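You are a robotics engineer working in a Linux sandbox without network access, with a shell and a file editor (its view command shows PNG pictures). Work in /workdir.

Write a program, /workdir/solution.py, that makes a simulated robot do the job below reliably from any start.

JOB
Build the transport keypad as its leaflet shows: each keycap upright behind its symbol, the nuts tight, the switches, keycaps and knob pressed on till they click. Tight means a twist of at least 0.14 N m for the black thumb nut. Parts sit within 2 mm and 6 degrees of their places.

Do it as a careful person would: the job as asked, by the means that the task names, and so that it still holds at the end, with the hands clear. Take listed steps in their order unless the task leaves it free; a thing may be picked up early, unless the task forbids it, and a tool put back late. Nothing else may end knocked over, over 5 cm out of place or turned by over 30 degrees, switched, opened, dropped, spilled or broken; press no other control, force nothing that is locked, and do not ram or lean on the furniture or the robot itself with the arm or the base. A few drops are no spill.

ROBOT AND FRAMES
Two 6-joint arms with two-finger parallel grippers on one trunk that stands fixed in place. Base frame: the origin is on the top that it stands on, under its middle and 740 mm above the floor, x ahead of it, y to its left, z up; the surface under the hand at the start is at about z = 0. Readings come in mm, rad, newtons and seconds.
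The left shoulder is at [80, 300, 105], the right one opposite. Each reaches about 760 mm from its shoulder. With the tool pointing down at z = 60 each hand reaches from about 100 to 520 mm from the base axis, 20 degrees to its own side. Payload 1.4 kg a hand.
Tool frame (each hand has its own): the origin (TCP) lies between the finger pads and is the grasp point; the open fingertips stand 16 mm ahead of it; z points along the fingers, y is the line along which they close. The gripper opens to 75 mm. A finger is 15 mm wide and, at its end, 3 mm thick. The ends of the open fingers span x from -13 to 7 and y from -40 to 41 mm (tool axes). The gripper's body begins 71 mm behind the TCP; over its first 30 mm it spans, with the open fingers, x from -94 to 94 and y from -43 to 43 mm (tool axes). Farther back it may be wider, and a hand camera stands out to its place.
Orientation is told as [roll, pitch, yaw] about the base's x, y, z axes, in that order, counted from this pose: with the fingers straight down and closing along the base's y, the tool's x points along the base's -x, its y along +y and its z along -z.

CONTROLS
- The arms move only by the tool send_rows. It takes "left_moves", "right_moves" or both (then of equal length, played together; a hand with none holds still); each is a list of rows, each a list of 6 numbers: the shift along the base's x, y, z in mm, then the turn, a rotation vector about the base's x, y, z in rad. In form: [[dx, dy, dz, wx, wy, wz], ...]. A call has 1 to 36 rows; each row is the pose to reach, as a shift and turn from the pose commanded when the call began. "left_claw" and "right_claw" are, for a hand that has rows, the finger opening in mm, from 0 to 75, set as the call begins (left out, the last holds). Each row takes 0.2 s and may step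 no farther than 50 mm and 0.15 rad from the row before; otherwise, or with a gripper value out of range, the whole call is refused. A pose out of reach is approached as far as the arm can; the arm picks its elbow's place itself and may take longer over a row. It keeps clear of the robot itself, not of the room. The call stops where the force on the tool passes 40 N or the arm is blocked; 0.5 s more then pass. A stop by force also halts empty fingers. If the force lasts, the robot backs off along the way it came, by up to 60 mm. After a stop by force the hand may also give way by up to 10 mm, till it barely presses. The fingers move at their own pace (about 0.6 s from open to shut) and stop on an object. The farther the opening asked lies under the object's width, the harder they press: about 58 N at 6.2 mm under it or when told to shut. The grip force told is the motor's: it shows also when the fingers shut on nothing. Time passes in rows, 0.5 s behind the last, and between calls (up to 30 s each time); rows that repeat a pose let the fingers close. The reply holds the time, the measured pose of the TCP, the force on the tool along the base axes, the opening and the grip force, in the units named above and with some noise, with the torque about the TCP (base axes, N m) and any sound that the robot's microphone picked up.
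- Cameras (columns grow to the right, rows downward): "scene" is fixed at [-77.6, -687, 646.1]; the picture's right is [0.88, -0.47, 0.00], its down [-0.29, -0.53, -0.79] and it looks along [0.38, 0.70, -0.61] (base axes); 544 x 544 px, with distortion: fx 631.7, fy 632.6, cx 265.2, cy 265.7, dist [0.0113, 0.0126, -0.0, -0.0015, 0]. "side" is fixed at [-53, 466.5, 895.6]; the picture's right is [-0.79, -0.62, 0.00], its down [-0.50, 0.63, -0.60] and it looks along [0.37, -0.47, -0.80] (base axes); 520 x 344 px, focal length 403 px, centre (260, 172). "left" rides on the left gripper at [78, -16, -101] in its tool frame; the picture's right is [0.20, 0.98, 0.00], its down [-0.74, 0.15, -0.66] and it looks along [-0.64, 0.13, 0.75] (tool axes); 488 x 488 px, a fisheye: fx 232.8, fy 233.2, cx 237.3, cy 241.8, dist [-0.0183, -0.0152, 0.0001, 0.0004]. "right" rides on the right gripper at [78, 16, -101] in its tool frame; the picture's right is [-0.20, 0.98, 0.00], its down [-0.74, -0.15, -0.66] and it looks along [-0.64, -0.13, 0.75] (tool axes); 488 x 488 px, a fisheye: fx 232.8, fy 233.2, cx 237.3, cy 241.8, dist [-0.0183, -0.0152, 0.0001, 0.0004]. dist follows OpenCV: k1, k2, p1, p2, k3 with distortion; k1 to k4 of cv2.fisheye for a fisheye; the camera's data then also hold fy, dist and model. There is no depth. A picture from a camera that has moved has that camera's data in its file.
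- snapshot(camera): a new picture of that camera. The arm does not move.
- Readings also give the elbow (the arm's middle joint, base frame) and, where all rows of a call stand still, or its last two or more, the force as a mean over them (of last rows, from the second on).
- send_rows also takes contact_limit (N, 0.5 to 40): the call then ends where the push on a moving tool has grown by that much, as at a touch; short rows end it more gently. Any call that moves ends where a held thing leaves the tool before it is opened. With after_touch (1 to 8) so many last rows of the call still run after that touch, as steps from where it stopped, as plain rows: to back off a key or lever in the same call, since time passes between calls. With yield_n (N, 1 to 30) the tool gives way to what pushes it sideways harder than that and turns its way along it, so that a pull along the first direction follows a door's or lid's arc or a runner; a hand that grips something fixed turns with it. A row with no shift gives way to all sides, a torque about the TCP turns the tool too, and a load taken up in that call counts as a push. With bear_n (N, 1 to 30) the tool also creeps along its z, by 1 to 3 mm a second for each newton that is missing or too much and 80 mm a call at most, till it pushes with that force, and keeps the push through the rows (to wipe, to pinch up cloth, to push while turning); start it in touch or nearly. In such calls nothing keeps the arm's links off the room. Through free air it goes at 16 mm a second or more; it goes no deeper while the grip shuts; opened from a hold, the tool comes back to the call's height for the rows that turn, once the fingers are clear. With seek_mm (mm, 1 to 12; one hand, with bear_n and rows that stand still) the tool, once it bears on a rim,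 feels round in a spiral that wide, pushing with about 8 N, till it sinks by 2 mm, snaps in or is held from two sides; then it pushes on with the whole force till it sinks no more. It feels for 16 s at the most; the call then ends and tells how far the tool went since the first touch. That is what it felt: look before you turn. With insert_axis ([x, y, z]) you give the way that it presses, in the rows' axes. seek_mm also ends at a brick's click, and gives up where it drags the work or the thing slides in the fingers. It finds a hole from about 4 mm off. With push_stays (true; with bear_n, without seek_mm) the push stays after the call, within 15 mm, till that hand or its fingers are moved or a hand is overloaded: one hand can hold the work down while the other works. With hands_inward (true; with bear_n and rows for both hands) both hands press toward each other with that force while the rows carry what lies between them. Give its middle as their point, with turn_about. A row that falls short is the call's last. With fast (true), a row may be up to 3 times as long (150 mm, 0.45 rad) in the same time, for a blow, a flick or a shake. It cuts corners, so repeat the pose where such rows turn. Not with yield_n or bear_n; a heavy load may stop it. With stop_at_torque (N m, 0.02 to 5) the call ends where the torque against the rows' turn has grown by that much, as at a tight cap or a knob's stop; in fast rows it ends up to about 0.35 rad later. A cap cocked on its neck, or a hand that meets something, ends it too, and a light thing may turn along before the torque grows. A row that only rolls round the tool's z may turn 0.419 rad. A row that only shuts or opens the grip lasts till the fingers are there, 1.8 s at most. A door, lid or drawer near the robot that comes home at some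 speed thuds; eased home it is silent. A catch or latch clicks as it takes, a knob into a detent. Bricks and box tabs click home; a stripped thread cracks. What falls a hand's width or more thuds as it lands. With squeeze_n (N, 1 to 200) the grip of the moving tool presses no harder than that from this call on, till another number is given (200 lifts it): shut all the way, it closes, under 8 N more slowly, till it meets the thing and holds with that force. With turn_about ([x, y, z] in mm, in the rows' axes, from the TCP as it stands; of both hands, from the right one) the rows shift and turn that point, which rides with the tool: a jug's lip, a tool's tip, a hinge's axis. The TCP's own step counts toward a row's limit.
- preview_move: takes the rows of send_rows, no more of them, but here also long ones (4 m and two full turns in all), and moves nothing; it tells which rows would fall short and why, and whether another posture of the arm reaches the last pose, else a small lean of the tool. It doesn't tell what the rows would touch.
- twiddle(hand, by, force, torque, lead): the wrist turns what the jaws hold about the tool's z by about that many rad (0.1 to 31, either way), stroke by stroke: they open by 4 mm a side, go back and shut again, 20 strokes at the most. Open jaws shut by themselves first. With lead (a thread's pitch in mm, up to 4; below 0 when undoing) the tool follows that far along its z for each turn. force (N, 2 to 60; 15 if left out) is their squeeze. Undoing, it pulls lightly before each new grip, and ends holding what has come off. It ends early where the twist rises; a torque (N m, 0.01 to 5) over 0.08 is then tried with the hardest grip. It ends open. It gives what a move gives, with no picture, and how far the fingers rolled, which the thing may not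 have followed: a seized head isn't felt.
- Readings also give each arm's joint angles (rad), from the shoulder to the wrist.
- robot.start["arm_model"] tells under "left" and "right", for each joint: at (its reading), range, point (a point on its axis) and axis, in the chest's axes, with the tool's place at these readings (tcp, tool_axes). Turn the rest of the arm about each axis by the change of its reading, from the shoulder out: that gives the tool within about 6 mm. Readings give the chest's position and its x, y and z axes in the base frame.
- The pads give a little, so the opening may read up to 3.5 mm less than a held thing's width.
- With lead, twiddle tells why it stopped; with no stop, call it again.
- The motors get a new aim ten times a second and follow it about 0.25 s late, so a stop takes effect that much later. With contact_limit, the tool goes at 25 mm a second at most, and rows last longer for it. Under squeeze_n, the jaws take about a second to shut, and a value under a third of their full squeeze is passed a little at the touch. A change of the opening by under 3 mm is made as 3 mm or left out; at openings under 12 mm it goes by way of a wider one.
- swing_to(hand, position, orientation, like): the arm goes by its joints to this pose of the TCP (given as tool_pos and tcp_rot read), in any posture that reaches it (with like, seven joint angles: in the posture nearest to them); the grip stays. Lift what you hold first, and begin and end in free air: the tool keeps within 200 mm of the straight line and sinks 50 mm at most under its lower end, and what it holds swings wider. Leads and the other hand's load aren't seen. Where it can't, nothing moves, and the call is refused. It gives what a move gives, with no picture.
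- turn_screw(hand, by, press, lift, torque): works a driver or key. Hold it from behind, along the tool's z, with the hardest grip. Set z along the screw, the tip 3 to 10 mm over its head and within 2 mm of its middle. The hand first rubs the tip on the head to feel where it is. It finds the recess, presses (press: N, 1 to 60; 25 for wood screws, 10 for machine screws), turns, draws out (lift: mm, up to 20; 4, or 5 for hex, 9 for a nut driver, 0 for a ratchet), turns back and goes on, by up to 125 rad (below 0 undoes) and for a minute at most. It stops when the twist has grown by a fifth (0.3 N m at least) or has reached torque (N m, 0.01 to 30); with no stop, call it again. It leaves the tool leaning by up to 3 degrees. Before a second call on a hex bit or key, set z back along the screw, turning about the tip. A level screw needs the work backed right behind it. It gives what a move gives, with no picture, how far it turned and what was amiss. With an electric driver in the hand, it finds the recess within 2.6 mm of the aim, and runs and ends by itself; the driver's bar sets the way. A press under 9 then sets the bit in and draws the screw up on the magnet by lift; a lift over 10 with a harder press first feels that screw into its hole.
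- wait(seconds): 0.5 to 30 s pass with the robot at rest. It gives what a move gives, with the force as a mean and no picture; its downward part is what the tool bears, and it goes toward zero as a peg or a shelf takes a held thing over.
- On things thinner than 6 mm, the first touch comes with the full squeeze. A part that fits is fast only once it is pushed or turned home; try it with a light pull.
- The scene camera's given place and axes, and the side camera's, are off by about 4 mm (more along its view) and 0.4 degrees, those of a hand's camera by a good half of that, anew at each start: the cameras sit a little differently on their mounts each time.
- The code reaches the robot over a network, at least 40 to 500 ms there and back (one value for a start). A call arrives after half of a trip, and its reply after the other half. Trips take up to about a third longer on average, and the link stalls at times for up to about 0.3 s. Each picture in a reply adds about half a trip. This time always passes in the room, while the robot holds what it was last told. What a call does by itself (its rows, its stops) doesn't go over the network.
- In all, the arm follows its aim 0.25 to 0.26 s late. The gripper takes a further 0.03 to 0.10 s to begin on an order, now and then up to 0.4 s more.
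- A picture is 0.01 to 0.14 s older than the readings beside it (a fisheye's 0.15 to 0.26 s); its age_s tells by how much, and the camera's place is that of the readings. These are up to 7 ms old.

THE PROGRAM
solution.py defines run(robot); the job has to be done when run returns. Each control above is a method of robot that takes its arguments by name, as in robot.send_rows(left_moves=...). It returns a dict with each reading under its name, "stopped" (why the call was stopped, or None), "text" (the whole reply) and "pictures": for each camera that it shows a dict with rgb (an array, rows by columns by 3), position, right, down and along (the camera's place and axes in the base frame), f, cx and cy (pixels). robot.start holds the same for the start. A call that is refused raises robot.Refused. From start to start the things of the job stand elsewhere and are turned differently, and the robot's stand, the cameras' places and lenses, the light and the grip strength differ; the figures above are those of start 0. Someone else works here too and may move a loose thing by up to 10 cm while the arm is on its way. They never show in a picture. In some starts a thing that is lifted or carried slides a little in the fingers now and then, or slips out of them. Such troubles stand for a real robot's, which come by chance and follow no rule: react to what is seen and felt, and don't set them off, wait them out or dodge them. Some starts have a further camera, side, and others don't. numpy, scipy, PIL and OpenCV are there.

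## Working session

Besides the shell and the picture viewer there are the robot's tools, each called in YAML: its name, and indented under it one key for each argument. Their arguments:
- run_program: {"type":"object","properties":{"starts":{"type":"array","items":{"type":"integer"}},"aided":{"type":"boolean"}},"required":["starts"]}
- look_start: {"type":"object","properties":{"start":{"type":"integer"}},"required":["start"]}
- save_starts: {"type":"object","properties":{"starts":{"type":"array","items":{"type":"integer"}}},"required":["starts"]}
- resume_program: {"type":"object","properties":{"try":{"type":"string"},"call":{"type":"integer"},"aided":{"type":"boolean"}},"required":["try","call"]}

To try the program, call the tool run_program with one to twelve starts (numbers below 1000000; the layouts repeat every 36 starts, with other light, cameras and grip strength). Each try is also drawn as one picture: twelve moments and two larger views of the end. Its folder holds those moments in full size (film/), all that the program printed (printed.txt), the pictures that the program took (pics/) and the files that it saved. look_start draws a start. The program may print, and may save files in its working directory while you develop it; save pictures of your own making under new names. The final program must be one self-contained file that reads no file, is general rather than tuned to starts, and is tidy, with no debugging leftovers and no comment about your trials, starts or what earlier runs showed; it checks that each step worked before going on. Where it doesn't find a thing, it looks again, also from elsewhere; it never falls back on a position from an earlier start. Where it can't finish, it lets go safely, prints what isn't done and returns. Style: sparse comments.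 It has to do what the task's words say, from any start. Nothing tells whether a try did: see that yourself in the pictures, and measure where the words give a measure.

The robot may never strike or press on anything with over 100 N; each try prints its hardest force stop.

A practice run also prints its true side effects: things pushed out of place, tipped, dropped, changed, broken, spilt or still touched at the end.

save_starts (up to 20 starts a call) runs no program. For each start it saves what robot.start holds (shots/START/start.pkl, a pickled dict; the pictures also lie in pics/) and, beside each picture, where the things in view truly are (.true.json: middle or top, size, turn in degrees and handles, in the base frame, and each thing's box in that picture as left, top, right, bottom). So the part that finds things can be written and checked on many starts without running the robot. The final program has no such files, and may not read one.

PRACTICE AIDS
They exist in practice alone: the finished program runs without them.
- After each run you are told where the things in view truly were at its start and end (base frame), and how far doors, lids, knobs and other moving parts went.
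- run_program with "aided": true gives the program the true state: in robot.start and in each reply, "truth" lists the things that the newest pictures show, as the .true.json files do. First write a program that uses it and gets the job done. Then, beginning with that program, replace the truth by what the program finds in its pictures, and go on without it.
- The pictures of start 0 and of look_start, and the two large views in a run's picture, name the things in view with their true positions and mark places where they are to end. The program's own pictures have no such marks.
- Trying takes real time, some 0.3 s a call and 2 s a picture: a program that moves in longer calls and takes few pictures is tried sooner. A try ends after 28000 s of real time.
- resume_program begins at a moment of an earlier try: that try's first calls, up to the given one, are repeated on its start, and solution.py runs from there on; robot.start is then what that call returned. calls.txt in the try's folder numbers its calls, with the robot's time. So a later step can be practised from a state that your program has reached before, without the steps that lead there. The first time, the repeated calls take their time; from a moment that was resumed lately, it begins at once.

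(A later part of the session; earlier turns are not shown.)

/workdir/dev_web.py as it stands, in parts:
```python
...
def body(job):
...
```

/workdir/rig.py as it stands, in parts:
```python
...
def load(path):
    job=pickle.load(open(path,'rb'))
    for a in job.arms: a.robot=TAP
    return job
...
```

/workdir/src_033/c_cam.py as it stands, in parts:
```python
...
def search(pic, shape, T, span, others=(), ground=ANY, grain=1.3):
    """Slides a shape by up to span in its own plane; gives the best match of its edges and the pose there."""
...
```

```bash
cd /workdir && cat src/h_plan.py; cat sub.py; cat sel.sh; cat st.sh
```

```text
# ---------------------------------------------------------------- planning

HULL = np.array([(x, y, z) for x in (-94, 0, 100) for y in (-45, 45) for z in (-71, -115)] + [(0, 0, 0)], float)
CAMERA = [(x, y, z) for x, z in ((70, -88), (96, -84), (112, -102)) for y in np.linspace(-32, 32, 5)]
HOVER, RISE, RELAY, SPARE = 50, 22, 1.5, 14
TO_HEELS, TO_CAMERA = 32 * DEG, 42 * DEG  # how far a hand can lean over the table


def finger_points(width, margin=2.):
    """Points round the fingers, which widen to a heel at the back, and under the camera."""
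    levels = ((13.5, -7.5, 3), (8, -11, 4), (0, -18, 5.5), (-6, -24, 6), (-12, -31, 7), (-19, -38, 9), (-27, -47, 13),
              (-34, -56, 16), (-42, -69, 19), (-49, -82, 22), (-56, -95, 25))
    points = [(x, y, TIP) for x in (-4, 0, 5) for y in (0, 3 + margin)]
    points += [(x, y, z) for z, back, thick in levels
               for x in np.linspace(back - margin, 7 + margin, 5 if z > -15 else 3)
               for y in np.linspace(0, thick + margin, 2 if z > -30 else 3)]
    return np.array([(x, side * (width / 2 + y), z) for x, y, z in points for side in (1, -1)] + CAMERA)


def footprint(thing, margin, step=12):
    """Points all over a thing's underside."""
    x, y = (np.linspace(-half, half, int(2 * half / step) + 2) for half in thing.size[:2] / 2 + margin)
    return np.stack(np.broadcast_arrays(x, y[:, None], thing.bottom), -1).reshape(-1, 3)


def way(T, width, cost=0., spare=SPARE):
    """A way to grip: the tool's pose, the width there, the opening for it and its cost."""
    return T, width, width + spare, cost


def cross_grips(width, tips, turns=1):
    return [way(down(z=tips + TIP, yaw=k * np.pi / 2), width) for k in range(max(4 // turns, 1))]


def strip_grips(width, places, depths, pitches, spare=SPARE):
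    """Grips across a strip at places along it, with the tips at (depth, cost) under its top."""
    return [way(at(x, 0, -depth, yaw) @ se3(ry(pitch * DEG), (0, 0, 0)) @ down(z=TIP), width,
                (x / 70) ** 2 + (pitch / 20) ** 2 + cost, spare)
            for x in places for yaw in (0, np.pi) for pitch in pitches for depth, cost in depths]


def base_lie():
    """The base is taken by its middle support."""
    ways = [way(down(z=BASE_TOP + 1 + TIP, yaw=k * np.pi / 2), (36, 8)[k % 2], 0.5 * (k % 2)) for k in range(4)]
    return Lie(base_shape(), ways)


def board_lie():
    """The board is taken by its edges, else by two spacers."""
    pitches = -24, -12, 0, 12, 24
    return Lie(board_shape(), strip_grips(50, range(-90, 91, 15), ((4.6, 0), (3.2, 0.5)), pitches)
               + strip_grips(34.5, (-52.5, 16.5), ((-1, 2.5),), pitches, spare=8))


def plate_lie():
    """The plate is taken by its edges, else by the web between two holes, which admit only the fingertips' corners."""
    corner = lambda pitch: se3(ry(pitch * DEG), (4 * np.sign(pitch), 0, 0)) @ down(-6.5 * np.sign(pitch), 0, TIP)
    webs = [way(at(x, 0, -depth, yaw) @ corner(pitch), 9, (x / 70) ** 2 + cost)
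            for x in np.add(KEYS[1:-1], PITCH / 2) for yaw in (np.pi / 2, -np.pi / 2)
            for pitch, depth, cost in ((-18, 3.8, 4), (-28, 4.4, 4.5), (14, 2.4, 5.5), (-14, 1.4, 6.5))]
    return Lie(plate_shape(), strip_grips(50, range(-90, 91, 15), ((4, 0), (1, 3)), (0,)) + webs)


def resting(shape, pitch):
    """The pose in which a pitched shape stands on the ground over the origin."""
    corners = np.vstack([s.A for s in shape]) @ ry(pitch).T
    low, high = corners.min(0), corners.max(0)
    return se3(ry(pitch), (-(low[0] + high[0]) / 2, 0, -low[2]))


class Lie(Form):
    """One way in which a part rests. Tipped to onward, it falls nearer to upright."""

    def __init__(self, shape, ways, turns=1, onward=None):
        super().__init__(shape, turns)
        poses, self.widths, self.openings, self.costs = map(np.array, zip(*ways))
        self.spins = at(yaw=np.arange(turns) * 2 * np.pi / turns)
        self.grips, self.onward = self.spins[:, None] @ poses, onward


def upright(shape, width, tips, turns):
    return Lie(shape, cross_grips(width, tips, turns), turns)


def fallen(shape, width, waist, degrees, turns=1):
    """A part pitched over by degrees; it is gripped at its waist, straight or leaning."""
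    T = resting(shape, degrees * DEG)
    shape, middle = [s.moved(T) for s in shape], apply(T, (0, 0, waist))
    depth = lambda lean: min((middle[2] - 2 - 3.7 * np.sin(lean)) / np.cos(lean), 2.5)
    ways = [way(se3(ry(lean), middle) @ down(z=TIP - depth(lean), yaw=yaw), width)
            for lean, yaw in ((0, 0), (0, np.pi), (TO_HEELS, 0), (TO_CAMERA, np.pi))]
    return Lie(shape, ways, turns, resting(shape, -TO_HEELS - TO_CAMERA))


def nut_lies():
    shape = nut_shape()
    return [upright(shape, 20.7, 5.5, 24), fallen(shape, 20.7, 8.3, 90), fallen(shape, 20.7, 8.3, 180, 24)]


def switch_lies():
    whole = switch_shape() + [prism(BLACK, rect(13.4, 13.4), 0.5, 5)]
    return [upright(switch_shape(), 13.1, 7.3, 4), fallen(whole, 15, 6, 72), fallen(whole, 15, 6, 105)]


def cap_lies(name):
    shape = cap_shape(*CAPS[name])
    turns = {'white': 4, 'red': 4, 'purple': 2}.get(name, 1)
    return [upright(shape, 16.9, 3, turns), fallen(shape, 17.5, 4, 100), fallen(shape, 17.5, 4, 180, 4)]


def knob_lies():
    shape = knob_shape()
    return [upright(shape, 30.7, 6, 24), fallen(shape, 30.7, 8, 90)]


class Part(Thing):
    """A thing that is handled; the first of its lies is the upright one.

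    It belongs at seat on home, which it first meets entry higher; once it has sunk to within sunk of the seat,
    forces are tried on it till it clicks."""

    def __init__(self, belief, kind, lies, squeeze, home=None, seat=None, entry=0., sunk=0., forces=()):
        super().__init__(belief, kind, lies[0].shape)
        self.lies, self.squeeze, self.home, self.seat = lies, squeeze, home, seat
        self.entry, self.sunk, self.forces = entry, sunk, forces
        self.origin, self.done = None, False
        self.rest(lies[0])

    def rest(self, lie):
        vars(self).update(vars(lie))

    @property
    def nominal(self):
        return self.home.nominal @ self.seat if self.home else np.eye(4)

    @property
    def haunts(self):
        """The heights at which a large part may lie, and how far off level."""
        return (DROPPED if self.trail else LARGE)[self.kind]

    @property
    def hover(self):
        return HOVER - self.nominal[2, 3] - self.bottom


class Bench:
    """The work place: what lies where, what the hands reach and how a part can get to its seat."""

    def __init__(self, robot):
        belief, self.dice = Belief(), np.random.default_rng(0)
        self.arms = [Arm(robot, belief, name) for name in FEET]
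        self.trays = [Thing(belief, 'rack', tray_shape((-70, 70))), Thing(belief, 'tray', tray_shape(()))]
        self.base = base = Part(belief, 'base', [base_lie()], 60)
        self.board = Part(belief, 'board', [board_lie()], 30, base, at(z=BOARD_TOP), STUD_TOP - BOSS_TOP, 2.5)
        self.plate = plate = Part(belief, 'plate', [plate_lie()], 30, base, at(z=PLATE_TOP),
                                  STUD_TOP - PLATE_TOP + PLATE, 2.5)
        nut, switch = nut_lies(), switch_lies()
        self.nuts = [Part(belief, 'nut', nut, 20, base, at(x, 0, PLATE_TOP), STUD_TOP - PLATE_TOP, 9) for x in STUDS]
        self.switches = [Part(belief, 'switch', switch, 40, plate, at(x, 0, -FLANGE), FLANGE, 2.3, (12, 17, 22))
                         for x in KEYS]
        self.caps = [Part(belief, name, cap_lies(name), 30, plate, at(x, 0, 8.2), 3, 3, (13, 18, 23, 26))
                     for x, name in zip(KEYS, CAPS)]
        self.knob = Part(belief, 'knob', knob_lies(), 40, self.board, at(ENCODER, 0, 7.8), 10, 5, (13, 18, 23, 27))
        self.small = [*self.nuts, *self.switches, *self.caps, self.knob]
        self.parts = [self.board, plate, *self.small]
        self.things = [*self.trays, base, *self.parts]

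    def gap(self, P, *without):
        """How far sets of points stay off the table and the things, up to 20; nothing may pass under a thing."""
        least = np.minimum(P[..., 2], 20)
        for thing in self.things:
            if not thing.known or thing in without:
                continue
            Q = apply(inv(thing.pose), P)
            near = (abs(Q[..., :2]) < thing.size[:2] / 2 + 20).all(-1)
            Q, apart = Q[near], least[near]
            for s in thing.shape:
                if np.ptp(s.A[:, 2]) > 0.1:
                    apart = np.minimum(apart, (Q @ s.N.T - s.d)[:, s.N[:, 2] > -0.5].max(-1))
            least[near] = apart
        return least.min(-1)

    def inset(self, x, y):
        """How far places lie inside the nearer tray's edge."""
        P = np.stack(np.broadcast_arrays(x, y, 0.), -1)
        insets = [(t.size[:2] / 2 - abs(apply(inv(t.T), P)[..., :2])).min(-1) for t in self.trays if t.T is not None]
        return np.max([P[..., 2] - 99, *insets], 0)

    def ground(self, x, y):
        return TRAY_TOP * (self.inset(x, y) > 0)

    def before_leaflet(self, P):
        """How far points lie before the leaflet, which leans back behind the trays, and how far beside it."""
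        Q = P - np.mean([t.T[:3, 3] for t in self.trays], 0)
        return 172 + 0.3 * Q[..., 2] - Q[..., 0], abs(Q[..., 1]) - 260

    def leeway(self, P):
        """How far sets of points stay off the mast, the arms' feet, the sides and the leaflet."""
        x, y, (left, right) = P[..., 0], P[..., 1], (t.T[1, 3] for t in self.trays)
        feet = np.hypot(x - FEET['left'][0], abs(y) - FEET['left'][1]) - 50
        sides = np.minimum(left + 280 - y, y - right + 300)
        return np.min([np.hypot(x, y) - 45, feet, sides, np.maximum(*self.before_leaflet(P))], 0).min(-1)

    def clearance(self, arm, T):
        """How far the gripper's body and the wrist stay off the surroundings, the other arm and their own."""
        wrist = apply(T, WRIST)
        out = (wrist - FEET[arm.name]) * (1, 1, 0)
        P = np.concatenate([apply(T, HULL), (wrist + 100 * unit(out))[..., None, :]], -2)
        other = (P[..., 1] * np.sign(FEET[arm.name][1])).min(-1) + 230
        return np.min([self.leeway(P), other, norm(out) - 100 - 180 * tilt_of(T)], 0)

    def strain(self, arm, T, rise=0.):
        """The cost of working at tool poses; infinite where they are out of reach or too near the surroundings."""
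        room, cost = np.minimum(arm.room(T), arm.room(up(T, rise))), np.full(T.shape[:-2], np.inf)
        room[-T[..., 2, 2] < np.cos(TO_CAMERA + 0.05)] = 0
        clear = self.clearance(arm, T[room > 0])
        cost[room > 0] = np.where(clear > 0, np.exp(-room[room > 0] / 0.1) + np.exp(-abs(clear) / 15), np.inf)
        for failed in arm.failures:
            cost += 2 * (norm((T - failed)[..., :2, 3]) < 10) * (norm((T - failed)[..., :3, :3]).max(-1) < 0.25)
        return cost

    def picking(self, arm, part):
        """The cost of each grip on a part where it lies."""
        T = part.pose @ part.grips
        points = np.array([np.vstack([finger_points(w), finger_points(o)]) for w, o in zip(part.widths, part.openings)])
        earlier = [p for p in self.parts[:(part is not self.base) * (2 - part.large)] if not p.done]
        gap = self.gap(apply(T, points), part, *earlier)
        return self.strain(arm, T, RISE) + part.costs + np.where(gap > -0.3, np.exp(-abs(gap) / 0.7), np.inf)

    def placing(self, arm, part, poses, ways=slice(None)):
        """The cost of each grip on a part that stands loose at poses."""
        return self.strain(arm, poses[..., None, None, :, :] @ part.grips[:, ways], RISE)

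    def tipping(self, arm, part, poses, ways=slice(None)):
        """The cost of each grip on a fallen part that is tipped over at poses."""
        return self.strain(arm, poses[..., None, None, :, :] @ part.onward @ part.grips[:1, ways], RISE)

    def seating(self, arm, part, bases, ways=slice(None)):
        """The cost of each grip on a part at its seat. Keys are gripped across the base; nuts need a stroke."""
        grips = part.nominal @ part.grips[:, ways]
        usable = (abs(grips[..., 1, 1]) > 0.7) | (part.kind in ('plate', 'nut'))
        cost = np.full(bases.shape[:-2] + usable.shape, np.inf)
        cost[..., usable] = self.strain(arm, bases[..., None, :, :] @ grips[usable], part.hover)
        if part.kind == 'nut':
            barred = np.isinf(cost).mean(-2, keepdims=True)
            cost = np.mean([np.roll(cost, k, -2) for k in range(-3, 4)], 0) + 3 * barred - 1
        return cost

    def transfer(self, part, putting, poses):
        """The least cost of taking a part straight to each of poses."""
        best = np.full(poses.shape[:-2], np.inf)
        for arm in self.arms:
            cost = self.picking(arm, part).min(0)
            ways = np.argsort(cost)[:min(np.isfinite(cost).sum(), 24)]
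            if len(ways):
                best = np.minimum(best, (putting(arm, part, poses, ways).min(-2) + cost[ways]).min(-1))
        return best

    def best_grip(self, part, putting, pose):
        """Cost, arm and grip for taking a part straight to pose, and the turn in which it gets there."""
        there = np.array([putting(arm, part, pose) for arm in self.arms])
        costs = np.array([self.picking(arm, part) for arm in self.arms]) + there.min(1, keepdims=True)
        side, spin, way = np.unravel_index(costs.argmin(), costs.shape)
        arrival = part.spins[there[side, :, way].argmin()]
        return costs.min(), self.arms[side], (spin, way), arrival @ inv(part.spins[spin])

    def base_place(self):
        """Where on the table the base serves best, all parts considered, or None."""
        x, y, yaw = grid(np.arange(130, 400, 15), np.arange(-240, 241, 15), np.arange(0, 360, 10) * DEG)
        poses = at(x, y, 0, yaw)
        points = footprint(self.base, 12, 16)
        points = points[abs(points[:, :2] / points[-1, :2]).max(1) > 0.99]
        poses = poses[norm(apply(poses, points)[..., :2]).min(-1) > 60]
        poses = poses[self.gap(apply(poses, points), self.base) > 0]
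        total = self.transfer(self.base, self.placing, poses)
        for part in self.parts:
            poses, total = poses[np.isfinite(total)], total[np.isfinite(total)]
            cost = self.transfer(part, self.seating, poses) if part.T is not None else np.inf
            if not part.large or part.T is None:
                relayed = np.min([self.seating(arm, part, poses).min((-1, -2)) for arm in self.arms], 0)
                cost = np.minimum(cost, RELAY + relayed)
            total = total + cost * (3 if part.large else 1)
        return poses[total.argmin()] if np.isfinite(total).any() else None

    def free_poses(self, part, turns):
        x, y = grid(np.arange(120., 480, 20), np.arange(-500., 501, 20))
        places = at(x, y, self.ground(x, y))[abs(self.inset(x, y)) > 20]
        places = places[self.gap(apply(up(places, 1), footprint(part, 24)), part) > 0.5]
        return (places[:, None] @ at(yaw=np.arange(0, 2 * np.pi / turns - 0.01, np.pi / 6))).reshape(-1, 4, 4)

    def stopover(self, part):
        """A free place to which a hand can take a small part and from which a hand can seat it, or None."""
        poses = self.free_poses(part, part.turns)
        onward = [(self.placing(arm, part, poses).min(-2) + self.seating(arm, part, self.base.pose).min(0)).min(-1)
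                  for arm in self.arms]
        cost = self.transfer(part, self.placing, poses) + np.min(onward, 0)
        cost += norm(poses[:, :2, 3] - part.pose[:2, 3]) / 1000
        return poses[cost.argmin()] if np.isfinite(cost).any() else None

    def turning_place(self, part):
        """A free place over which a hand can lean both ways, and to which it can bring a fallen part, or None."""
        poses = self.free_poses(part, 1)
        leaning = poses[:, None, None] @ np.array([np.eye(4), part.onward])[:, None] @ part.grips[0, 2:]
        cost = np.min([self.strain(arm, leaning, RISE).sum(1).min(-1) for arm in self.arms], 0)
        poses, leaning, cost = (a[np.isfinite(cost)] for a in (poses, leaning, cost))
        cost += np.minimum(self.transfer(part, self.tipping, poses), RELAY + self.transfer(part, self.placing, poses))
        cost += norm(poses[:, :2, 3] - part.pose[:2, 3]) / 300
        for k in np.argsort(cost)[:np.isfinite(cost).sum()]:
            if self.gap(apply(up(leaning[k], 3), finger_points(part.openings[0])), part).min() > 2.5:
                return poses[k]

    def niches(self, point, size):
        """Places round a point where the middle of something small could rest."""
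        steps = np.arange(-110, 111, 2)
        P = np.stack(np.meshgrid(point[0] + steps, point[1] + steps, np.arange(4, 54, 2)), -1).reshape(-1, 1, 3)
        P = P[self.leeway(P) > 25]
        return P[abs(self.gap(P) / size - 0.35) < 0.15, 0]

    def snatch(self, part, centre):
        """Cost, arm, tool pose and opening for taking a small part from above, however it lies at centre."""
        opening = part.lies[0].size[0] + 18
        yaw, aside, rise = grid(np.arange(0, 360, 15) * DEG, np.arange(-4, 5, 2), np.arange(-6, 7, 1.5))
        T = down(*centre[:2], centre[2] + rise + TIP, yaw) @ at(aside)
        gap = self.gap(apply(T, np.vstack([finger_points(w) for w in np.linspace(10, opening, 4)])), part)
        cost = (aside / 5) ** 2 + (rise / 5 + 0.6) ** 2 + np.where(gap > 0, np.exp(-abs(gap)), np.inf)
        cost += 0.2 * np.cos(2 * yaw + self.dice.uniform(0, 6))
        costs = np.array([cost + self.strain(arm, T, RISE) for arm in self.arms])
        side, k = np.unravel_index(costs.argmin(), costs.shape)
        return costs.min(), self.arms[side], T[k], opening

    def landing(self, arm, part, lean):
        """A free pose near by, leaning so far, to which a hand can take the small part that it holds."""
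        poses = self.free_poses(part, 1) @ se3(ry(-lean), (0, 0, 9)) @ at(z=-9)
        T = poses @ inv(part.T)
        cost = self.strain(arm, T, RISE) + abs(norm(poses[:, :2, 3] - part.pose[:2, 3]) - 50) / 500
        ranked = np.argsort(cost)[:300]
        cramped = self.gap(apply(up(T[ranked], 8), finger_points(arm.width + SPARE)), part) < 2
        return poses[ranked[np.argmin(cost[ranked] + 9 * cramped)]]

    def vantage(self, arm, point, roll):
        """A tool pose from which the hand's camera has a near view of a point, and its cost."""
        swing = np.arctan2(*(point - FEET[arm.name])[1::-1])
        pitch, turned, far = grid((0, 0.2, 0.4, 0.6), np.arange(-1.5, 1.6, 0.3), (75, 100, 130, 170))
        T = np.array([se3(rz(swing) @ ry(-a) @ rz(b) @ DOWN, point) for a, b in zip(pitch, turned)]) @ at(-25, 0, -far)
        cost = self.strain(arm, T) + pitch + 0.5 * (turned - roll) ** 2 + far / 50
        cost[self.gap(apply(T, finger_points(75))) < 15] = np.inf
        return cost.min(), T[cost.argmin()]

    def route(self, arm, goal):
        """Readings that lead up, back from the leaflet, across and down to goal, as low and direct as is clear."""
        points, ends = finger_points(arm.width + SPARE), (arm.pose, goal)
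        if arm.held:
            points = np.vstack([points, apply(arm.held.T, footprint(arm.held, 2))])
        readings, options, bulky = (arm.aim, arm.as_read(goal)), [], arm.held and arm.held.large
        backs = [at(x=min(self.before_leaflet(apply(T, points))[0].min() - 10, 0) * bool(bulky)) for T in ends]
        reaches = (0, 500), (0, 380), (0, 330), (0, 280), (0, 230), (260, 260)
        for height, radius in itertools.product((30, 42, 54, 70, 85)[0 if self.base.known else 3:], reaches):
            above = [up(read, max(height - apply(T, points)[:, 2].min(), 0)) for read, T in zip(readings, ends)]
            outer = [stance(arm.name, back @ read) for back, read in zip(backs, above)]
            inner = [np.where(np.arange(6) == 1, np.clip(s, *radius), s) for s in outer]
            marks = [drawn_in(arm.name, s) for s in (outer[0], *inner, outer[1])]
            T = np.array([arm.chain(inverse(arm.name, read))[-1] for read in through(arm.name, marks, 12)])
            P = apply(T, points)
            margin = min(self.gap(P, arm.held).min() - (18 if bulky else 11), self.clearance(arm, T).min() + 3,
                         self.leeway(P).min() if bulky else np.inf)
            first, last = (drawn_in(arm.name, stance(arm.name, read)) for read in above)
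            options.append((margin, [readings[0], first, *marks, last, readings[1]]))
            if margin > 0:
                break
        note('route', margin, max(o[0] for o in options), height, radius)
        return through(arm.name, max(options, key=lambda o: o[0])[1], 20 if bulky else 32)
def sub(f,*pairs):
    s=open('/workdir/src/'+f).read()
    for a,b in zip(pairs[::2],pairs[1::2]):
        assert s.count(a)==1,(f,a,s.count(a))
        s=s.replace(a,b)
    open('/workdir/src/'+f,'w').write(s)
def between(f,a,b,new):
    s=open('/workdir/src/'+f).read()
    i=s.index(a);j=s.index(b,i) if b else len(s)
    open('/workdir/src/'+f,'w').write(s[:i]+new+s[j:])
#!/bin/bash
# sel.sh RUN START FROM TO [WIDTH]
awk -F'[][ ]' -v a=$3 -v b=$4 '$2>=a&&$2<=b' /workdir/runs/$1_start$2/out.txt | sed 's/  */ /g; s/ [0-9.]*s$//' | cut -c1-${5:-190}
#!/bin/bash
# st.sh RUN : setbacks per start
for d in runs/$1_start*; do echo ${d#*start} $(grep -h '!!\|STUCK\|CRASH' $d/out.txt | sed 's/; trying again//; s/ t[0-9]*\] !! the//; s/\[//' | cut -c1-60 | tr '\n' ';' | cut -c1-${2:-330}); done
```

```bash
cd /workdir && ls runs | tail -8; ls runs/034* | head -30; grep -rh "robot's body" runs/034*/*/calls.txt runs/034*/calls.txt 2>/dev/null | head -20
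```

```text
034_start507
034_start510
034_start511
034_start516
034_start519
034_start520
034_start521
034_start522
runs/034_start500:
calls.pkl
calls.txt
film
film.png
out.txt
pics
pngs.bin
printed.txt
solution.py
views.pkl

runs/034_start501:
calls.pkl
calls.txt
film
film.png
out.txt
pics
pngs.bin
printed.txt
solution.py
views.pkl

runs/034_start502:
calls.pkl
calls.txt
film
film.png
out.txt
```

```bash
cd /workdir && cat > t72.py <<'E'
import pickle,glob,re,sys
for d in sorted(glob.glob('runs/03[0-9]_start*')+glob.glob('runs/02[5-9]_start*')):
    try: c=pickle.load(open(d+'/calls.pkl','rb'))
    except Exception as e: continue
    if d.endswith('034_start500'): print(type(c), len(c), type(c[0]), c[3] if not isinstance(c[3],dict) else list(c[3].keys()))
    for i,x in enumerate(c):
        s=str(x)
        if "robot's body" in s:
            m=re.search(r".{0,200}robot's body.{0,200}",s,re.S)
            print(d,i,m.group(0)[:420].replace('\n',' '))
E
python3 t72.py | cut -c1-520 | head -70
```

```text
runs/028_start415 663 ght_joint angles: [1.429, 0.374, 0.0, 1.716, 0.34, 1.564, 0.016]\nright_elbow: [76.0, -184.9, 351.0]\nright hand out of reach, approached as far as the arm can: row 24 (row 24: the arm would meet the robot's body; short by 5.0 mm and 0.017 rad)\nright joints allow a turn about the tool's z of: [2.094, -2.094]\nchest position: [-0.0, -0.1, 105.1]\nchest axes: [[1.0, 0.0, 0.0], [0.0, 1.0, 0.0], [0.0, 0.0, 1.0]]
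runs/028_start415 665 nright_joint angles: [1.47, 0.382, 0.0, 1.686, 0.323, 1.56, 0.012]\nright_elbow: [72.1, -181.9, 350.0]\nright hand out of reach, approached as far as the arm can: row 2 (row 2: the arm would meet the robot's body; short by 20.0 mm and 0.035 rad)\nright joints allow a turn about the tool's z of: [2.094, 0.0]\nchest position: [-0.0, -0.1, 105.1]\nchest axes: [[1.0, 0.0, 0.0], [0.0, 1.0, 0.0], [0.0, 0.0, 1.0]]",
runs/028_start415 667 ight_joint angles: [1.496, 0.394, 0.0, 1.667, 0.325, 1.559, 0.012]\nright_elbow: [68.9, -178.8, 349.0]\nright hand out of reach, approached as far as the arm can: row 2 (row 2: the arm would meet the robot's body; short by 17.0 mm and 0.017 rad)\nright joints allow a turn about the tool's z of: [1.571, 0.0]\nchest position: [-0.0, -0.1, 105.1]\nchest axes: [[1.0, 0.0, 0.0], [0.0, 1.0, 0.0], [0.0, 0.0, 1.0]]",
runs/028_start415 669 ight_joint angles: [1.511, 0.394, 0.0, 1.674, 0.305, 1.559, 0.012]\nright_elbow: [67.0, -179.1, 349.0]\nright hand out of reach, approached as far as the arm can: row 2 (row 2: the arm would meet the robot's body; short by 14.0 mm and 0.017 rad)\nright joints allow a turn about the tool's z of: [1.222, 0.0]\nchest position: [-0.0, -0.1, 105.1]\nchest axes: [[1.0, 0.0, 0.0], [0.0, 1.0, 0.0], [0.0, 0.0, 1.0]]",
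runs/028_start415 671 1\nright_joint angles: [1.52, 0.4, 0.0, 1.665, 0.311, 1.555, 0.01]\nright_elbow: [65.9, -178.1, 348.2]\nright hand out of reach, approached as far as the arm can: row 2 (row 2: the arm would meet the robot's body; short by 13.0 mm and 0.0 rad)\nright joints allow a turn about the tool's z of: [0.873, 0.0]\nchest position: [-0.0, -0.1, 105.1]\nchest axes: [[1.0, 0.0, 0.0], [0.0, 1.0, 0.0], [0.0, 0.0, 1.0]]", '
runs/028_start415 673 ight_joint angles: [1.525, 0.401, 0.0, 1.662, 0.312, 1.557, 0.012]\nright_elbow: [66.0, -177.0, 348.1]\nright hand out of reach, approached as far as the arm can: row 2 (row 2: the arm would meet the robot's body; short by 13.0 mm and 0.0 rad)\nright joints allow a turn about the tool's z of: [0.698, 0.0]\nchest position: [-0.0, -0.1, 105.1]\nchest axes: [[1.0, 0.0, 0.0], [0.0, 1.0, 0.0], [0.0, 0.0, 1.0]]", '
runs/028_start415 675 ight_joint angles: [1.527, 0.401, 0.0, 1.662, 0.312, 1.557, 0.012]\nright_elbow: [65.1, -177.1, 348.1]\nright hand out of reach, approached as far as the arm can: row 2 (row 2: the arm would meet the robot's body; short by 13.0 mm and 0.0 rad)\nright joints allow a turn about the tool's z of: [0.524, 0.0]\nchest position: [-0.0, -0.1, 105.1]\nchest axes: [[1.0, 0.0, 0.0], [0.0, 1.0, 0.0], [0.0, 0.0, 1.0]]", '
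runs/028_start415 677 right_joint angles: [1.529, 0.401, 0.0, 1.66, 0.311, 1.557, 0.007]\nright_elbow: [65.1, -177.1, 348.1]\nright hand out of reach, approached as far as the arm can: row 2 (row 2: the arm would meet the robot's body; short by 13.0 mm and 0.0 rad)\nright joints allow a turn about the tool's z of: [0.524, 0.0]\nchest position: [-0.0, -0.1, 105.1]\nchest axes: [[1.0, 0.0, 0.0], [0.0, 1.0, 0.0], [0.0, 0.0, 1.0]]", '
runs/028_start416 880 ht_joint angles: [1.168, -0.293, 0.0, 2.349, 1.042, 1.543, 0.01]\nright_elbow: [38.1, -352.2, 358.0]\nright hand out of reach, approached as far as the arm can: row 12 (row 12: the arm would meet the robot's body; short by 7.0 mm and 0.087 rad)\nright joints allow a turn about the tool's z of: [2.269, 0.0]\nchest position: [-0.1, 0.2, 105.0]\nchest axes: [[1.0, 0.0, 0.0], [0.0, 1.0, 0.0], [0.0, 0.0, 1.0]]\nst
runs/028_start416 882 ght_joint angles: [1.208, -0.309, 0.0, 2.33, 1.077, 1.543, -0.017]\nright_elbow: [39.0, -355.9, 357.1]\nright hand out of reach, approached as far as the arm can: row 2 (row 2: the arm would meet the robot's body; short by 8.0 mm and 0.052 rad)\nright joints allow a turn about the tool's z of: [2.269, 0.0]\nchest position: [-0.1, 0.2, 105.0]\nchest axes: [[1.0, 0.0, 0.0], [0.0, 1.0, 0.0], [0.0, 0.0, 1.0]]\nst
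runs/028_start416 884 ght_joint angles: [1.23, -0.312, 0.0, 2.318, 1.096, 1.546, -0.035]\nright_elbow: [39.9, -358.0, 355.8]\nright hand out of reach, approached as far as the arm can: row 1 (row 1: the arm would meet the robot's body; short by 18.0 mm and 0.052 rad)\nright joints allow a turn about the tool's z of: [2.269, 0.0]\nchest position: [-0.1, 0.2, 105.0]\nchest axes: [[1.0, 0.0, 0.0], [0.0, 1.0, 0.0], [0.0, 0.0, 1.0]]\ns
runs/031_start479 889 _joint angles: [-0.059, -0.478, 0.0, 2.466, 1.145, 1.588, -0.777]\nright_elbow: [-41.9, -294.0, 338.9]\nright hand out of reach, approached as far as the arm can: row 7 (row 7: the arm would meet the robot's body; short by 7.0 mm and 0.035 rad)\nright joints allow a turn about the tool's z of: [0.175, -0.873]\nchest position: [-0.1, 0.1, 104.9]\nchest axes: [[1.0, 0.0, 0.0], [0.0, 1.0, 0.0], [0.0, 0.0, 1.0]]"
<class 'list'> 939 <class 'tuple'> ('send_rows', {'left_moves': [[2.0711073880499953, -12.196116102876942, -0.040800881264601685, 0.0011669446050016114, -0.0017871606267090257, -0.052233259826359284], [4.121178777147065, -36.950011755301034, -0.12124358431748306, 0.003168501687320714, -0.005571133097918936, -0.15669384418081905], [3.3363308012681614, -61.91971244393005, -0.20010373466269016, 0.004710317534835658, -0.009609057477346169, -0.26114571778980666], [-0.3058004731702795, -86.78021576108122, -0.277336507384
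runs/034_start516 940 ght_joint angles: [1.503, 0.379, 0.0, 1.644, 1.066, 1.527, -1.745]\nright_elbow: [67.9, -183.0, 350.1]\nright hand out of reach, approached as far as the arm can: row 2 (row 2: the arm would meet the robot's body; short by 3.0 mm and 0.017 rad)\nright joints allow a turn about the tool's z of: [4.014, -0.175]\nchest position: [-0.0, -0.1, 104.9]\nchest axes: [[1.0, 0.0, 0.0001], [0.0, 1.0, 0.0], [-0.0001, 0.0
```

```bash
cd /workdir && cat > t73.py <<'E'
import pickle,re,sys,numpy as np
np.set_printoptions(precision=2,suppress=True,linewidth=200)
def show(d,a,b):
    c=pickle.load(open('runs/'+d+'/calls.pkl','rb'))
    for i in range(a,b):
        n,k,r=c[i][:3]
        if n!='send_rows': print(i,n); continue
        h='left' if 'left_moves' in k else 'right'
        rows=np.array(k[h+'_moves'])
        m=re.search(r'out of reach.*',r['text'])
        print(i,h,len(rows),rows[-1],{x:k[x] for x in k if 'moves' not in x},'t',r['time'],'pos',np.array(r[h+'_tool_pos']),'F',np.array(r[h+'_force']),r['stopped'],m.group(0)[50:] if m else '')
show('034_start516',934,950)
print()
show('028_start415',661,668)
print()
show('031_start479',887,893)
E
python3 t73.py; ./sel.sh 034 516 930 950
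```

```text
934 right 1 [ 0.23  0.07 -2.77  0.   -0.    0.  ] {} t 1662.2 pos [122.9  82.8  63.7] F [ 0.  -0.7  0.1] None 
935 right 1 [ 0.81 -0.04 -2.54 -0.   -0.   -0.  ] {} t 1663.4 pos [123.7  83.2  61.7] F [0.1 0.4 0.1] None 
936 right 1 [ 0.4  -0.42 -2.49 -0.    0.   -0.  ] {} t 1664.5 pos [124.5  83.   59.9] F [0.4 0.1 3.2] None 
937 right 1 [-0.03 -0.26 -2.48 -0.    0.   -0.  ] {} t 1665.7 pos [124.   83.1  59.8] F [-0.5  1.1  4.2] None 
938 right 1 [ 0.04 -0.25 -5.   -0.    0.   -0.  ] {} t 1666.8 pos [124.2  83.2  59.4] F [-1.4  1.2  8.7] None 
939 right 6 [ -9.65 -23.4  -25.02  -0.12   0.05  -0.01] {} t 1669.0 pos [122.5  81.8  57.5] F [ 0.  -1.5 12.8] None 
940 right 4 [ -5.16 -11.   -13.16  -0.05   0.03  -0.  ] {} t 1670.3 pos [122.2  81.2  56.3] F [-0.2  1.3 15.1] None w 2 (row 2: the arm would meet the robot's body; short by 3.0 mm and 0.017 rad)
941 right 1 [ 0.  0. -0.  0. -0.  0.] {} t 1671.5 pos [122.3  81.2  56.2] F [ 0.4  1.1 15.1] None 
942 right 1 [ 0.1  0.  -0.1  0.   0.  -0. ] {} t 1672.7 pos [122.3  81.2  56.2] F [ 0.2  0.7 15.1] None 
943 right 4 [0. 0. 0. 0. 0. 0.] {'right_claw': 30.9} t 1673.8 pos [122.1  80.5  50.6] F [-0.4  0.8  0.4] stopped in row 1 (right hand): the force on the tool passed its limit at 40 N (the readings are from after the stop); the commanded pose is now the measured one 
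944 right 5 [ 0.31 -0.24 22.01  0.   -0.    0.  ] {} t 1675.8 pos [121.2  76.6  66.3] F [0.4 3.  1.5] None 
945 snapshot
946 right 36 [ 283.25 -239.77    4.5     0.02   -0.13    1.83] {'right_claw': 44.7} t 1685.8 pos [ 402.9 -161.5   72.4] F [-2.4 -1.  -1.7] None 
947 right 4 [  4.4   -5.68 -18.04   0.     0.    -0.06] {'right_claw': 44.7} t 1687.5 pos [ 408.  -167.3   57.6] F [0.8 0.3 0.7] None 
948 snapshot
949 right 5 [  0.53  -0.57 -15.61   0.     0.    -0.  ] {} t 1690.2 pos [ 408.3 -167.    43.1] F [ 0.   0.9 -0.2] None 

661 snapshot
662 left 13 [ 95.63 243.19  39.6    0.02  -0.04   0.26] {} t 1049.4 pos [274.4 299.9 126.4] F [-0.6 -0.4 -0.4] None 
663 right 29 [-196.71  500.79  -68.14    0.61   -0.59    1.45] {'right_claw': 44.7} t 1055.3 pos [126.2 177.9  70.9] F [-0.5 -0.9  0.2] None w 24 (row 24: the arm would meet the robot's body; short by 5.0 mm and 0.017 rad)
664 right 1 [-0.  0. 15.  0. -0. -0.] {} t 1056.0 pos [127.5 179.2  80.9] F [ 0.1 -0.5 -0.7] None 
665 right 5 [-48.6   25.21 -26.36   0.06  -0.     0.11] {'right_claw': 44.7} t 1057.2 pos [107.8 192.   80.2] F [0.6 0.3 0.2] None w 2 (row 2: the arm would meet the robot's body; short by 20.0 mm and 0.035 rad)
666 right 1 [-0.  0. 15.  0. -0. -0.] {} t 1058.0 pos [106.9 190.4  86.3] F [ 0.5 -0.7 -1. ] None 
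667 right 5 [-31.27  11.15 -35.63   0.02   0.     0.07] {'right_claw': 44.7} t 1059.3 pos [ 94.9 197.4  81.3] F [1.  2.2 1.9] None w 2 (row 2: the arm would meet the robot's body; short by 17.0 mm and 0.017 rad)

887 snapshot
888 right 3 [-1.74  0.05 16.46 -0.   -0.    0.  ] {} t 1455.3 pos [ 281.8 -278.9  105.3] F [ 0.2  0.2 -2.1] None 
889 right 10 [-112.56  -62.01  -59.54   -0.01    0.02    0.7 ] {'right_claw': 35.6} t 1458.5 pos [ 175.  -340.5   55.1] F [2.4 0.7 1.5] None w 7 (row 7: the arm would meet the robot's body; short by 7.0 mm and 0.035 rad)
890 right 1 [-0.  0. 15.  0.  0. -0.] {} t 1459.3 pos [ 173.8 -340.1   67.8] F [-0.4 -0.6 -0.4] None 
891 right 7 [ -5.75  -0.36 -20.05  -0.    -0.     0.3 ] {'right_claw': 35.6} t 1462.6 pos [ 168.9 -340.6   49.2] F [ 0.6 -0.1  0.7] None 
892 snapshot
[930 t1658] r 21 [148. 68.6 71. ] y-172.9 t0.7 F [0.2 0.4 0.8] Tz -0.02 w 16.90 25.80
[931 t1658] fit plate 0.93 139 s0 [ 0.37 -0.21 0.2 0. -0.13 -0.06] sd [0.71 0.8 0.6 ]
[931 t1658] fit base 0.90 242 s6 [-0.49 -0.09 -0.85 0.04 0.02 0.04] sd [0.43 0.16 0.29]
[931 t1658] fit plate 0.97 146 s0 [ 0.01 0.08 0.23 0.03 -0.04 -0.01] sd [0.15 0.13 0.24]
[931 t1658] fit grey 0.75 48 s0 [ 1.08 -0.19 1.8 -0.23 -0.35 0.06] sd [0.46 0.17 0.47]
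[932 t1660] r 1 [146.5 67.4 59.9] y-172.5 t0.5 F [0.8 2.6 0.6] Tz -0.02 w 16.90 25.40
[933 t1661] r 1 [145.7 67.5 59.7] y-172.5 t0.6 F [-0.2 1.1 0.1] Tz -0.03 w 16.90 25.90
[934 t1662] r 1 [145.1 67.7 57.9] y-172.4 t0.5 F [ 0. -0.7 0.1] Tz -0.01 w 16.90 26.00
[935 t1663] r 1 [145.6 68.1 55.9] y-172.4 t0.5 F [0.1 0.4 0.1] Tz 0.00 w 16.90 25.60
[936 t1664] r 1 [146. 67.9 54. ] y-172.5 t0.4 F [0.4 0.1 3.2] Tz -0.03 w 16.90 25.50
[937 t1666] r 1 [145.8 68. 53.9] y-172.4 t0.4 F [-0.5 1.1 4.2] Tz 0.00 w 16.90 25.70
[938 t1667] r 1 [145.9 68.1 53.5] y-172.5 t0.3 F [-1.4 1.2 8.7] Tz 0.02 w 16.90 25.80
[938 t1667] # lowered grey -0.97 [-0.03 0.52] [0. 0.] False
[939 t1669] r 6 [144.8 66.6 51.7] y-172.5 t0.5 F [ 0. -1.5 12.8] Tz 0.00 w 16.90 25.90
[940 t1670] r 4 [144.6 66. 50.6] y-172.6 t0.7 F [-0.2 1.3 15.1] Tz -0.03 w 16.90 25.60 right hand out of reach, approached as far as the arm can: row 2 (row 2: the arm would meet the robot's
[941 t1672] r 1 [144.6 66. 50.5] y-172.6 t0.7 F [-0.1 0.6 14.9] Tz 0.03 w 16.90 26.00
[941 t1672] # in grey 0 [-1.58 1.33 4. -0.21 -0.14 0.09]
[942 t1673] r 1 [144.6 66. 50.5] y-172.6 t0.7 F [ 0.2 0.7 15.1] Tz 0.03 w 16.90 25.20
[943 t1674] r 4 {'claw': 30.9} [144. 65.3 45. ] y-172.6 t1.8 F [-1. -1.3 15.6] Tz -0.01 w 30.90 0.10 stopped in row 1 (right hand): the force on the tool passed its limit at 40 N (the readin
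[944 t1676] r 5 [142.7 61.6 60.8] y-172.6 t2.9 F [-0.2 0.1 -1.1] Tz 0.03 w 30.90 0.00
[945 t1676] fit plate 0.88 119 s3 [ 0.59 -0.62 0.65 0.07 -0.11 -0.13] sd [0.56 0.61 0.47]
[945 t1676] fit base 0.75 233 s3 [-0.14 -0.12 -0.58 0.03 0.05 0.04] sd [0.38 0.15 0.27]
[945 t1676] fit plate 0.95 124 s1 [0.01 0.09 0.23 0.03 0.03 0.01] sd [0.14 0.11 0.21]
[945 t1676] fit grey 0.66 64 s3 [ 1.35 -0.17 1.3 0.54 1.6 0.38] sd [0.25 0.24 1.02]
[945 t1676] # seated grey True [ 0.09 0.07 -0.72 0.02 0.07 0.17]
[945 t1676] == fit_on knob cpu107
[945 t1676] == pick right knob ((19), (0)) cpu107
[945 t1676] # route 0.77 0.77 54 (0, 500)
[946 t1686] r 36 {'claw': 44.7} [ 406. -174.3 68.8] y-67.5 t0.6 F [-2.4 -1. -1.7] Tz 0.00 w 44.90 0.10
[947 t1688] r 4 {'claw': 44.7} [ 411. -179.9 53.9] y-71.2 t0.7 F [0.4 0. 1.1] Tz 0.03 w 44.90 0.10
[948 t1688] fit tray 0.83 155 s1 [-0.16 -0.06 -0.69 -0.03 0.01 0.07] sd [0.69 0.62 0.6 ]
[948 t1688] # unlike knob [0.12]
[948 t1688] fit knob 0.67 45 s1 [-0.14 1.01 1.92 0.03 0.43 -0.01] sd [0.39 0.36 0.35]
[949 t1690] r 5 [ 411.5 -179.8 39.8] y-71.3 t0.7 F [ 0.7 -0. 1.1] Tz -0.01 w 44.90 0.00
[950 t1690] fit tray 0.82 150 s0 [-0.06 0. -0.19 -0.01 0.04 -0.03] sd [0.34 0.3 0.36]
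[950 t1690] fit knob 0.70 54 s3 [-0.25 1.63 2.62 -0.35 -0.04 0.08] sd [0.25 0.27 0.29]
```

```bash
cd /workdir && grep -h "lowered nut\|seated nut" runs/03[134]_start*/out.txt | sed 's/  */ /g' | awk '{$1="";$2="";print}' | head -120 | cut -c1-110
```

```text
  # lowered nut 4.93 [ 0.06 -0.65] [0. 0.] False
  # seated nut True [-0. -0.01 5.27 -0.01 -0.01 0. ]
  # lowered nut -1.33 [-0.4 -0.43] [0. 0.] False
  # lowered nut 6.13 [ 0.34 -0.01] [0.3 0. ] False
  # seated nut False [ 0. 0. 5. 0. 0. -0.]
  # lowered nut 4.17 [-0.47 0.04] [0. 0.] False
  # seated nut True [ 0.07 0.03 5.24 0.01 0.03 -0. ]
  # lowered nut 5.24 [-0.26 -0.62] [0. 0.] False
  # seated nut True [-0.09 0.01 5.54 -0.02 -0.03 0. ]
  # lowered nut 4.29 [-0.58 -0.35] [0. 0.] False
  # seated nut True [ 0.01 0.03 5.43 -0.01 0.01 -0. ]
  # lowered nut 4.64 [ 0.19 -0.03] [0. 0.] False
  # seated nut True [ 0.09 0. 5.28 -0.01 0.02 0. ]
  # lowered nut 4.13 [-0.13 0.1 ] [0. 0.] False
  # seated nut True [ 0.03 0.02 5.36 -0.01 0.01 -0. ]
  # lowered nut 11.97 [ 0.39 -0.69] [0. 0.] False
  # lowered nut 11.75 [-0.67 0.35] [-0.3 0. ] False
  # lowered nut 12.03 [ 0.21 -0.18] [0.3 0.3] False
  # lowered nut 4.21 [1.45 0.61] [0.9 0.3] False
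  # seated nut True [ 0.12 0.01 4.75 -0.01 0.03 0. ]
  # lowered nut 4.79 [0.15 0.42] [0. 0.] False
  # seated nut True [ 0.01 0.03 5.69 -0.01 0.02 -0. ]
  # lowered nut 4.71 [0.15 0.18] [0. 0.] False
  # seated nut True [ 0.03 -0.05 4.58 0.01 0. -0. ]
  # lowered nut 4.78 [-0.01 -0.13] [0. 0.] False
  # seated nut True [-0. -0.01 5.09 -0. -0. 0. ]
  # lowered nut 4.25 [ 0.18 -0.15] [0. 0.] False
  # seated nut True [-0.06 0.02 4.88 -0. -0.02 -0. ]
  # lowered nut 4.65 [-0.2 0.07] [0. 0.] False
  # seated nut True [-0.04 0.03 4.75 -0. -0.01 0. ]
  # lowered nut 4.73 [0.07 0.19] [0. 0.] False
  # seated nut True [-0.01 0.03 4.66 0.01 0.01 -0. ]
  # lowered nut 5.16 [ 0.52 -0.54] [0. 0.] False
  # seated nut True [ 0.06 0. 5.13 -0.01 0.01 -0. ]
  # lowered nut 12.45 [-0.96 0.45] [0. 0.] False
  # lowered nut 5.21 [-0.02 -0.23] [0. 0.] False
  # seated nut True [ 0.09 0.01 5.55 -0. 0.04 -0. ]
  # lowered nut 11.75 [ 0.48 -1.08] [0. 0.] False
  # lowered nut 12.16 [-0.24 -0.28] [0. 0.] False
  # lowered nut 5.03 [1.04 0.13] [0.6 0. ] False
  # seated nut True [ 0.1 0.03 5.54 -0.02 0.02 0. ]
  # lowered nut 4.78 [0.4 0.1] [0. 0.] False
  # seated nut True [ 0.09 -0.02 4.89 0. 0.03 0. ]
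  # lowered nut 5.63 [-0.02 -0.1 ] [0. 0.] False
  # seated nut True [-0.01 0.02 5.79 -0.02 -0.01 0. ]
  # lowered nut 5.45 [ 0.41 -0.31] [0. 0.] False
  # seated nut True [-0.06 -0. 5.29 -0. -0.01 -0. ]
  # lowered nut 4.21 [-0.36 0.1 ] [0. 0.] False
  # seated nut True [-0.01 -0.01 5.44 0.01 -0.01 -0. ]
  # lowered nut 4.76 [-0.37 0.9 ] [0. 0.] False
  # seated nut True [ 0. -0. 5.52 -0.02 -0. -0. ]
  # lowered nut 4.79 [ 0.07 -0.22] [0. 0.] False
  # seated nut True [ 0.06 -0. 5.4 -0.01 0.03 0. ]
  # lowered nut 5.50 [-0.49 -0.41] [0. 0.] False
  # seated nut True [-0.13 0.03 5.47 -0.01 -0.03 -0. ]
  # lowered nut 4.98 [ 0.42 -0.25] [0. 0.] False
  # seated nut True [ 0.03 0.02 5.36 -0.01 -0.01 0. ]
  # lowered nut 4.39 [0.88 0.1 ] [0. 0.] False
  # seated nut True [-0.03 0.02 5.22 -0.01 -0.01 0. ]
  # lowered nut 13.05 [-0.46 0.5 ] [0. 0.] False
  # lowered nut 13.03 [-0.21 0.39] [0.3 0. ] False
  # lowered nut 12.83 [ 0.01 -0.11] [ 0.3 -0.3] False
  # lowered nut 5.52 [ 0.87 -0.32] [0.9 0. ] False
  # seated nut True [-0.07 -0.02 4.57 -0.01 -0.02 -0. ]
  # lowered nut 4.74 [ 0.06 -0.19] [0. 0.] False
  # seated nut True [-0.01 0.02 5.22 -0. -0.01 0. ]
  # lowered nut 4.35 [ 0.1 -0.23] [0. 0.] False
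  # seated nut True [-0.02 0.02 4.8 0.01 0. -0. ]
  # lowered nut -0.22 [ 0. -0.12] [0. 0.] False
  # lowered nut 0.45 [-0.09 -0.23] [-0.9 0. ] False
  # lowered nut 0.61 [ 1.88 -0.59] [0.9 0. ] False
  # lowered nut 4.42 [0.3 0.41] [0. 0.] False
  # seated nut True [ 0.09 -0. 4.84 0. 0.02 -0. ]
  # lowered nut 12.23 [-0.45 0.87] [0. 0.] False
  # lowered nut 11.96 [-0.33 0.18] [0. 0.] False
  # lowered nut 12.15 [0.16 0.08] [0.6 0. ] False
  # lowered nut 4.54 [ 0.69 -0.25] [ 0.9 -0.3] False
  # seated nut True [-0. -0. 4.85 -0. -0.01 -0. ]
  # lowered nut 4.55 [-0.42 -0.69] [0. 0.] False
  # seated nut True [-0.1 0.02 5.52 -0.02 -0.04 -0. ]
  # lowered nut 4.68 [0.07 0.54] [0. 0.] False
  # seated nut True [ 0.01 0.01 5.13 -0.01 -0. 0. ]
  # lowered nut 4.92 [ 0.07 -0.34] [0. 0.] False
  # seated nut True [-0.03 0.04 4.82 -0. -0.01 0. ]
  # lowered nut 3.92 [-1.01 0.17] [0. 0.] False
  # seated nut True [-0.01 -0.02 5.17 0.01 0. -0. ]
  # lowered nut 5.15 [ 0.21 -0.27] [0. 0.] False
  # seated nut True [ 0.05 -0.03 5.22 0.01 0.02 -0. ]
  # lowered nut 5.08 [-0.26 0.01] [0. 0.] False
  # seated nut True [ 0.06 0.01 5.45 -0.01 0. -0. ]
  # lowered nut 4.42 [0.23 0.09] [0. 0.] False
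  # seated nut True [-0.06 -0.04 5.13 0.03 -0.03 0. ]
  # lowered nut 4.37 [-0.02 0.01] [0. 0.] False
  # seated nut True [-0.06 0.08 4.86 -0.03 -0. -0. ]
  # lowered nut 3.90 [-0.35 -0.08] [0. 0.] False
  # seated nut True [ 0.09 -0.02 5.22 -0.01 0.03 -0. ]
  # lowered nut 4.38 [ 0.25 -0.19] [0. 0.] False
  # seated nut True [-0.01 -0.01 4.86 -0. -0. 0. ]
  # lowered nut 3.65 [-0.07 -0.17] [0. 0.] False
  # seated nut True [ 0.05 0.02 5.15 -0.02 0.02 -0. ]
  # lowered nut 5.21 [-0.18 0.12] [0. 0.] False
  # seated nut True [ 0.09 -0.01 5.06 -0.01 0.02 0. ]
  # lowered nut 4.89 [ 0.74 -0.4 ] [0. 0.] False
  # seated nut True [-0.08 -0.03 4.89 -0.01 -0.02 0. ]
  # lowered nut 5.03 [ 0.28 -0.61] [0. 0.] False
  # seated nut True [-0.02 0.01 5.44 -0. -0.01 0. ]
  # lowered nut 4.63 [ 0.17 -0.63] [0. 0.] False
  # seated nut True [-0.13 0.01 4.89 -0.01 -0.04 0. ]
  # lowered nut 7.78 [0.16 0.29] [0. 0.] False
  # seated nut True [ 0.09 0.02 5.42 -0.02 0.03 -0. ]
```

```bash
cd /workdir && head -20 src/a_geo.py; cat final.py; cat build.py
```

```text
"""Builds the transport keypad: circuit board, switch plate, nuts, switches, keycaps, knob."""
import contextlib
import copy
import itertools
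from functools import cached_property

import cv2
import numpy as np
from numpy.linalg import inv
from scipy import ndimage
from scipy.spatial.transform import Rotation

# ---------------------------------------------------------------- geometry

DOWN = np.diag([-1., 1., -1.])
DEG = np.pi / 180


def rx(a):
    c, s = np.cos(a), np.sin(a)
# final.py : lib.py without the development notes -> keypad.py
import re,ast,collections
s=open('/workdir/lib.py').read()
s=s.replace('def note(*words):\n    pass\n','\n')
s=re.sub(r'^ *note\(.*\n','',s,flags=re.M)
s=re.sub(r'\n+(# -{20,})',r'\n\n\n\1',s);s=re.sub(r'\n{4,}','\n\n\n',s).rstrip()+'\n'
s=re.sub(r'(import Rotation)\n\n\n',r'\1\n\n',s)
open('/workdir/keypad.py','w').write(s)
t=ast.parse(s);words=collections.Counter(re.findall(r'\w+',s))
for n in ast.walk(t):
    if isinstance(n,(ast.FunctionDef,ast.ClassDef)) and words[n.name]<2 and n.name!='run': print('unused',n.name)
    if isinstance(n,ast.FunctionDef):
        loads={x.id for x in ast.walk(n) if isinstance(x,ast.Name) and isinstance(x.ctx,ast.Load)}
        for v in {x.id for x in ast.walk(n) if isinstance(x,ast.Name) and isinstance(x.ctx,ast.Store)}|{a.arg for a in n.args.args}:
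            if v not in loads and v not in('_','self'): print('unused in',n.name,v)
    if isinstance(n,ast.Name) and isinstance(n.ctx,ast.Store) and words[n.id]<2: print('unused',n.id)
    if isinstance(n,ast.Attribute) and isinstance(n.ctx,ast.Store) and words[n.attr]<2: print('unused attr',n.attr)
L=s.split('\n');print(len(L),'lines',len(s),'chars; longer than 120:',sum(len(l)>120 for l in L),'130:',sum(len(l)>130 for l in L),'max',max(map(len,L)))
import glob,sys
src=''.join(open(f).read() for f in sorted(glob.glob('/workdir/src/*.py')))
open('/workdir/lib.py','w').write(src)
```

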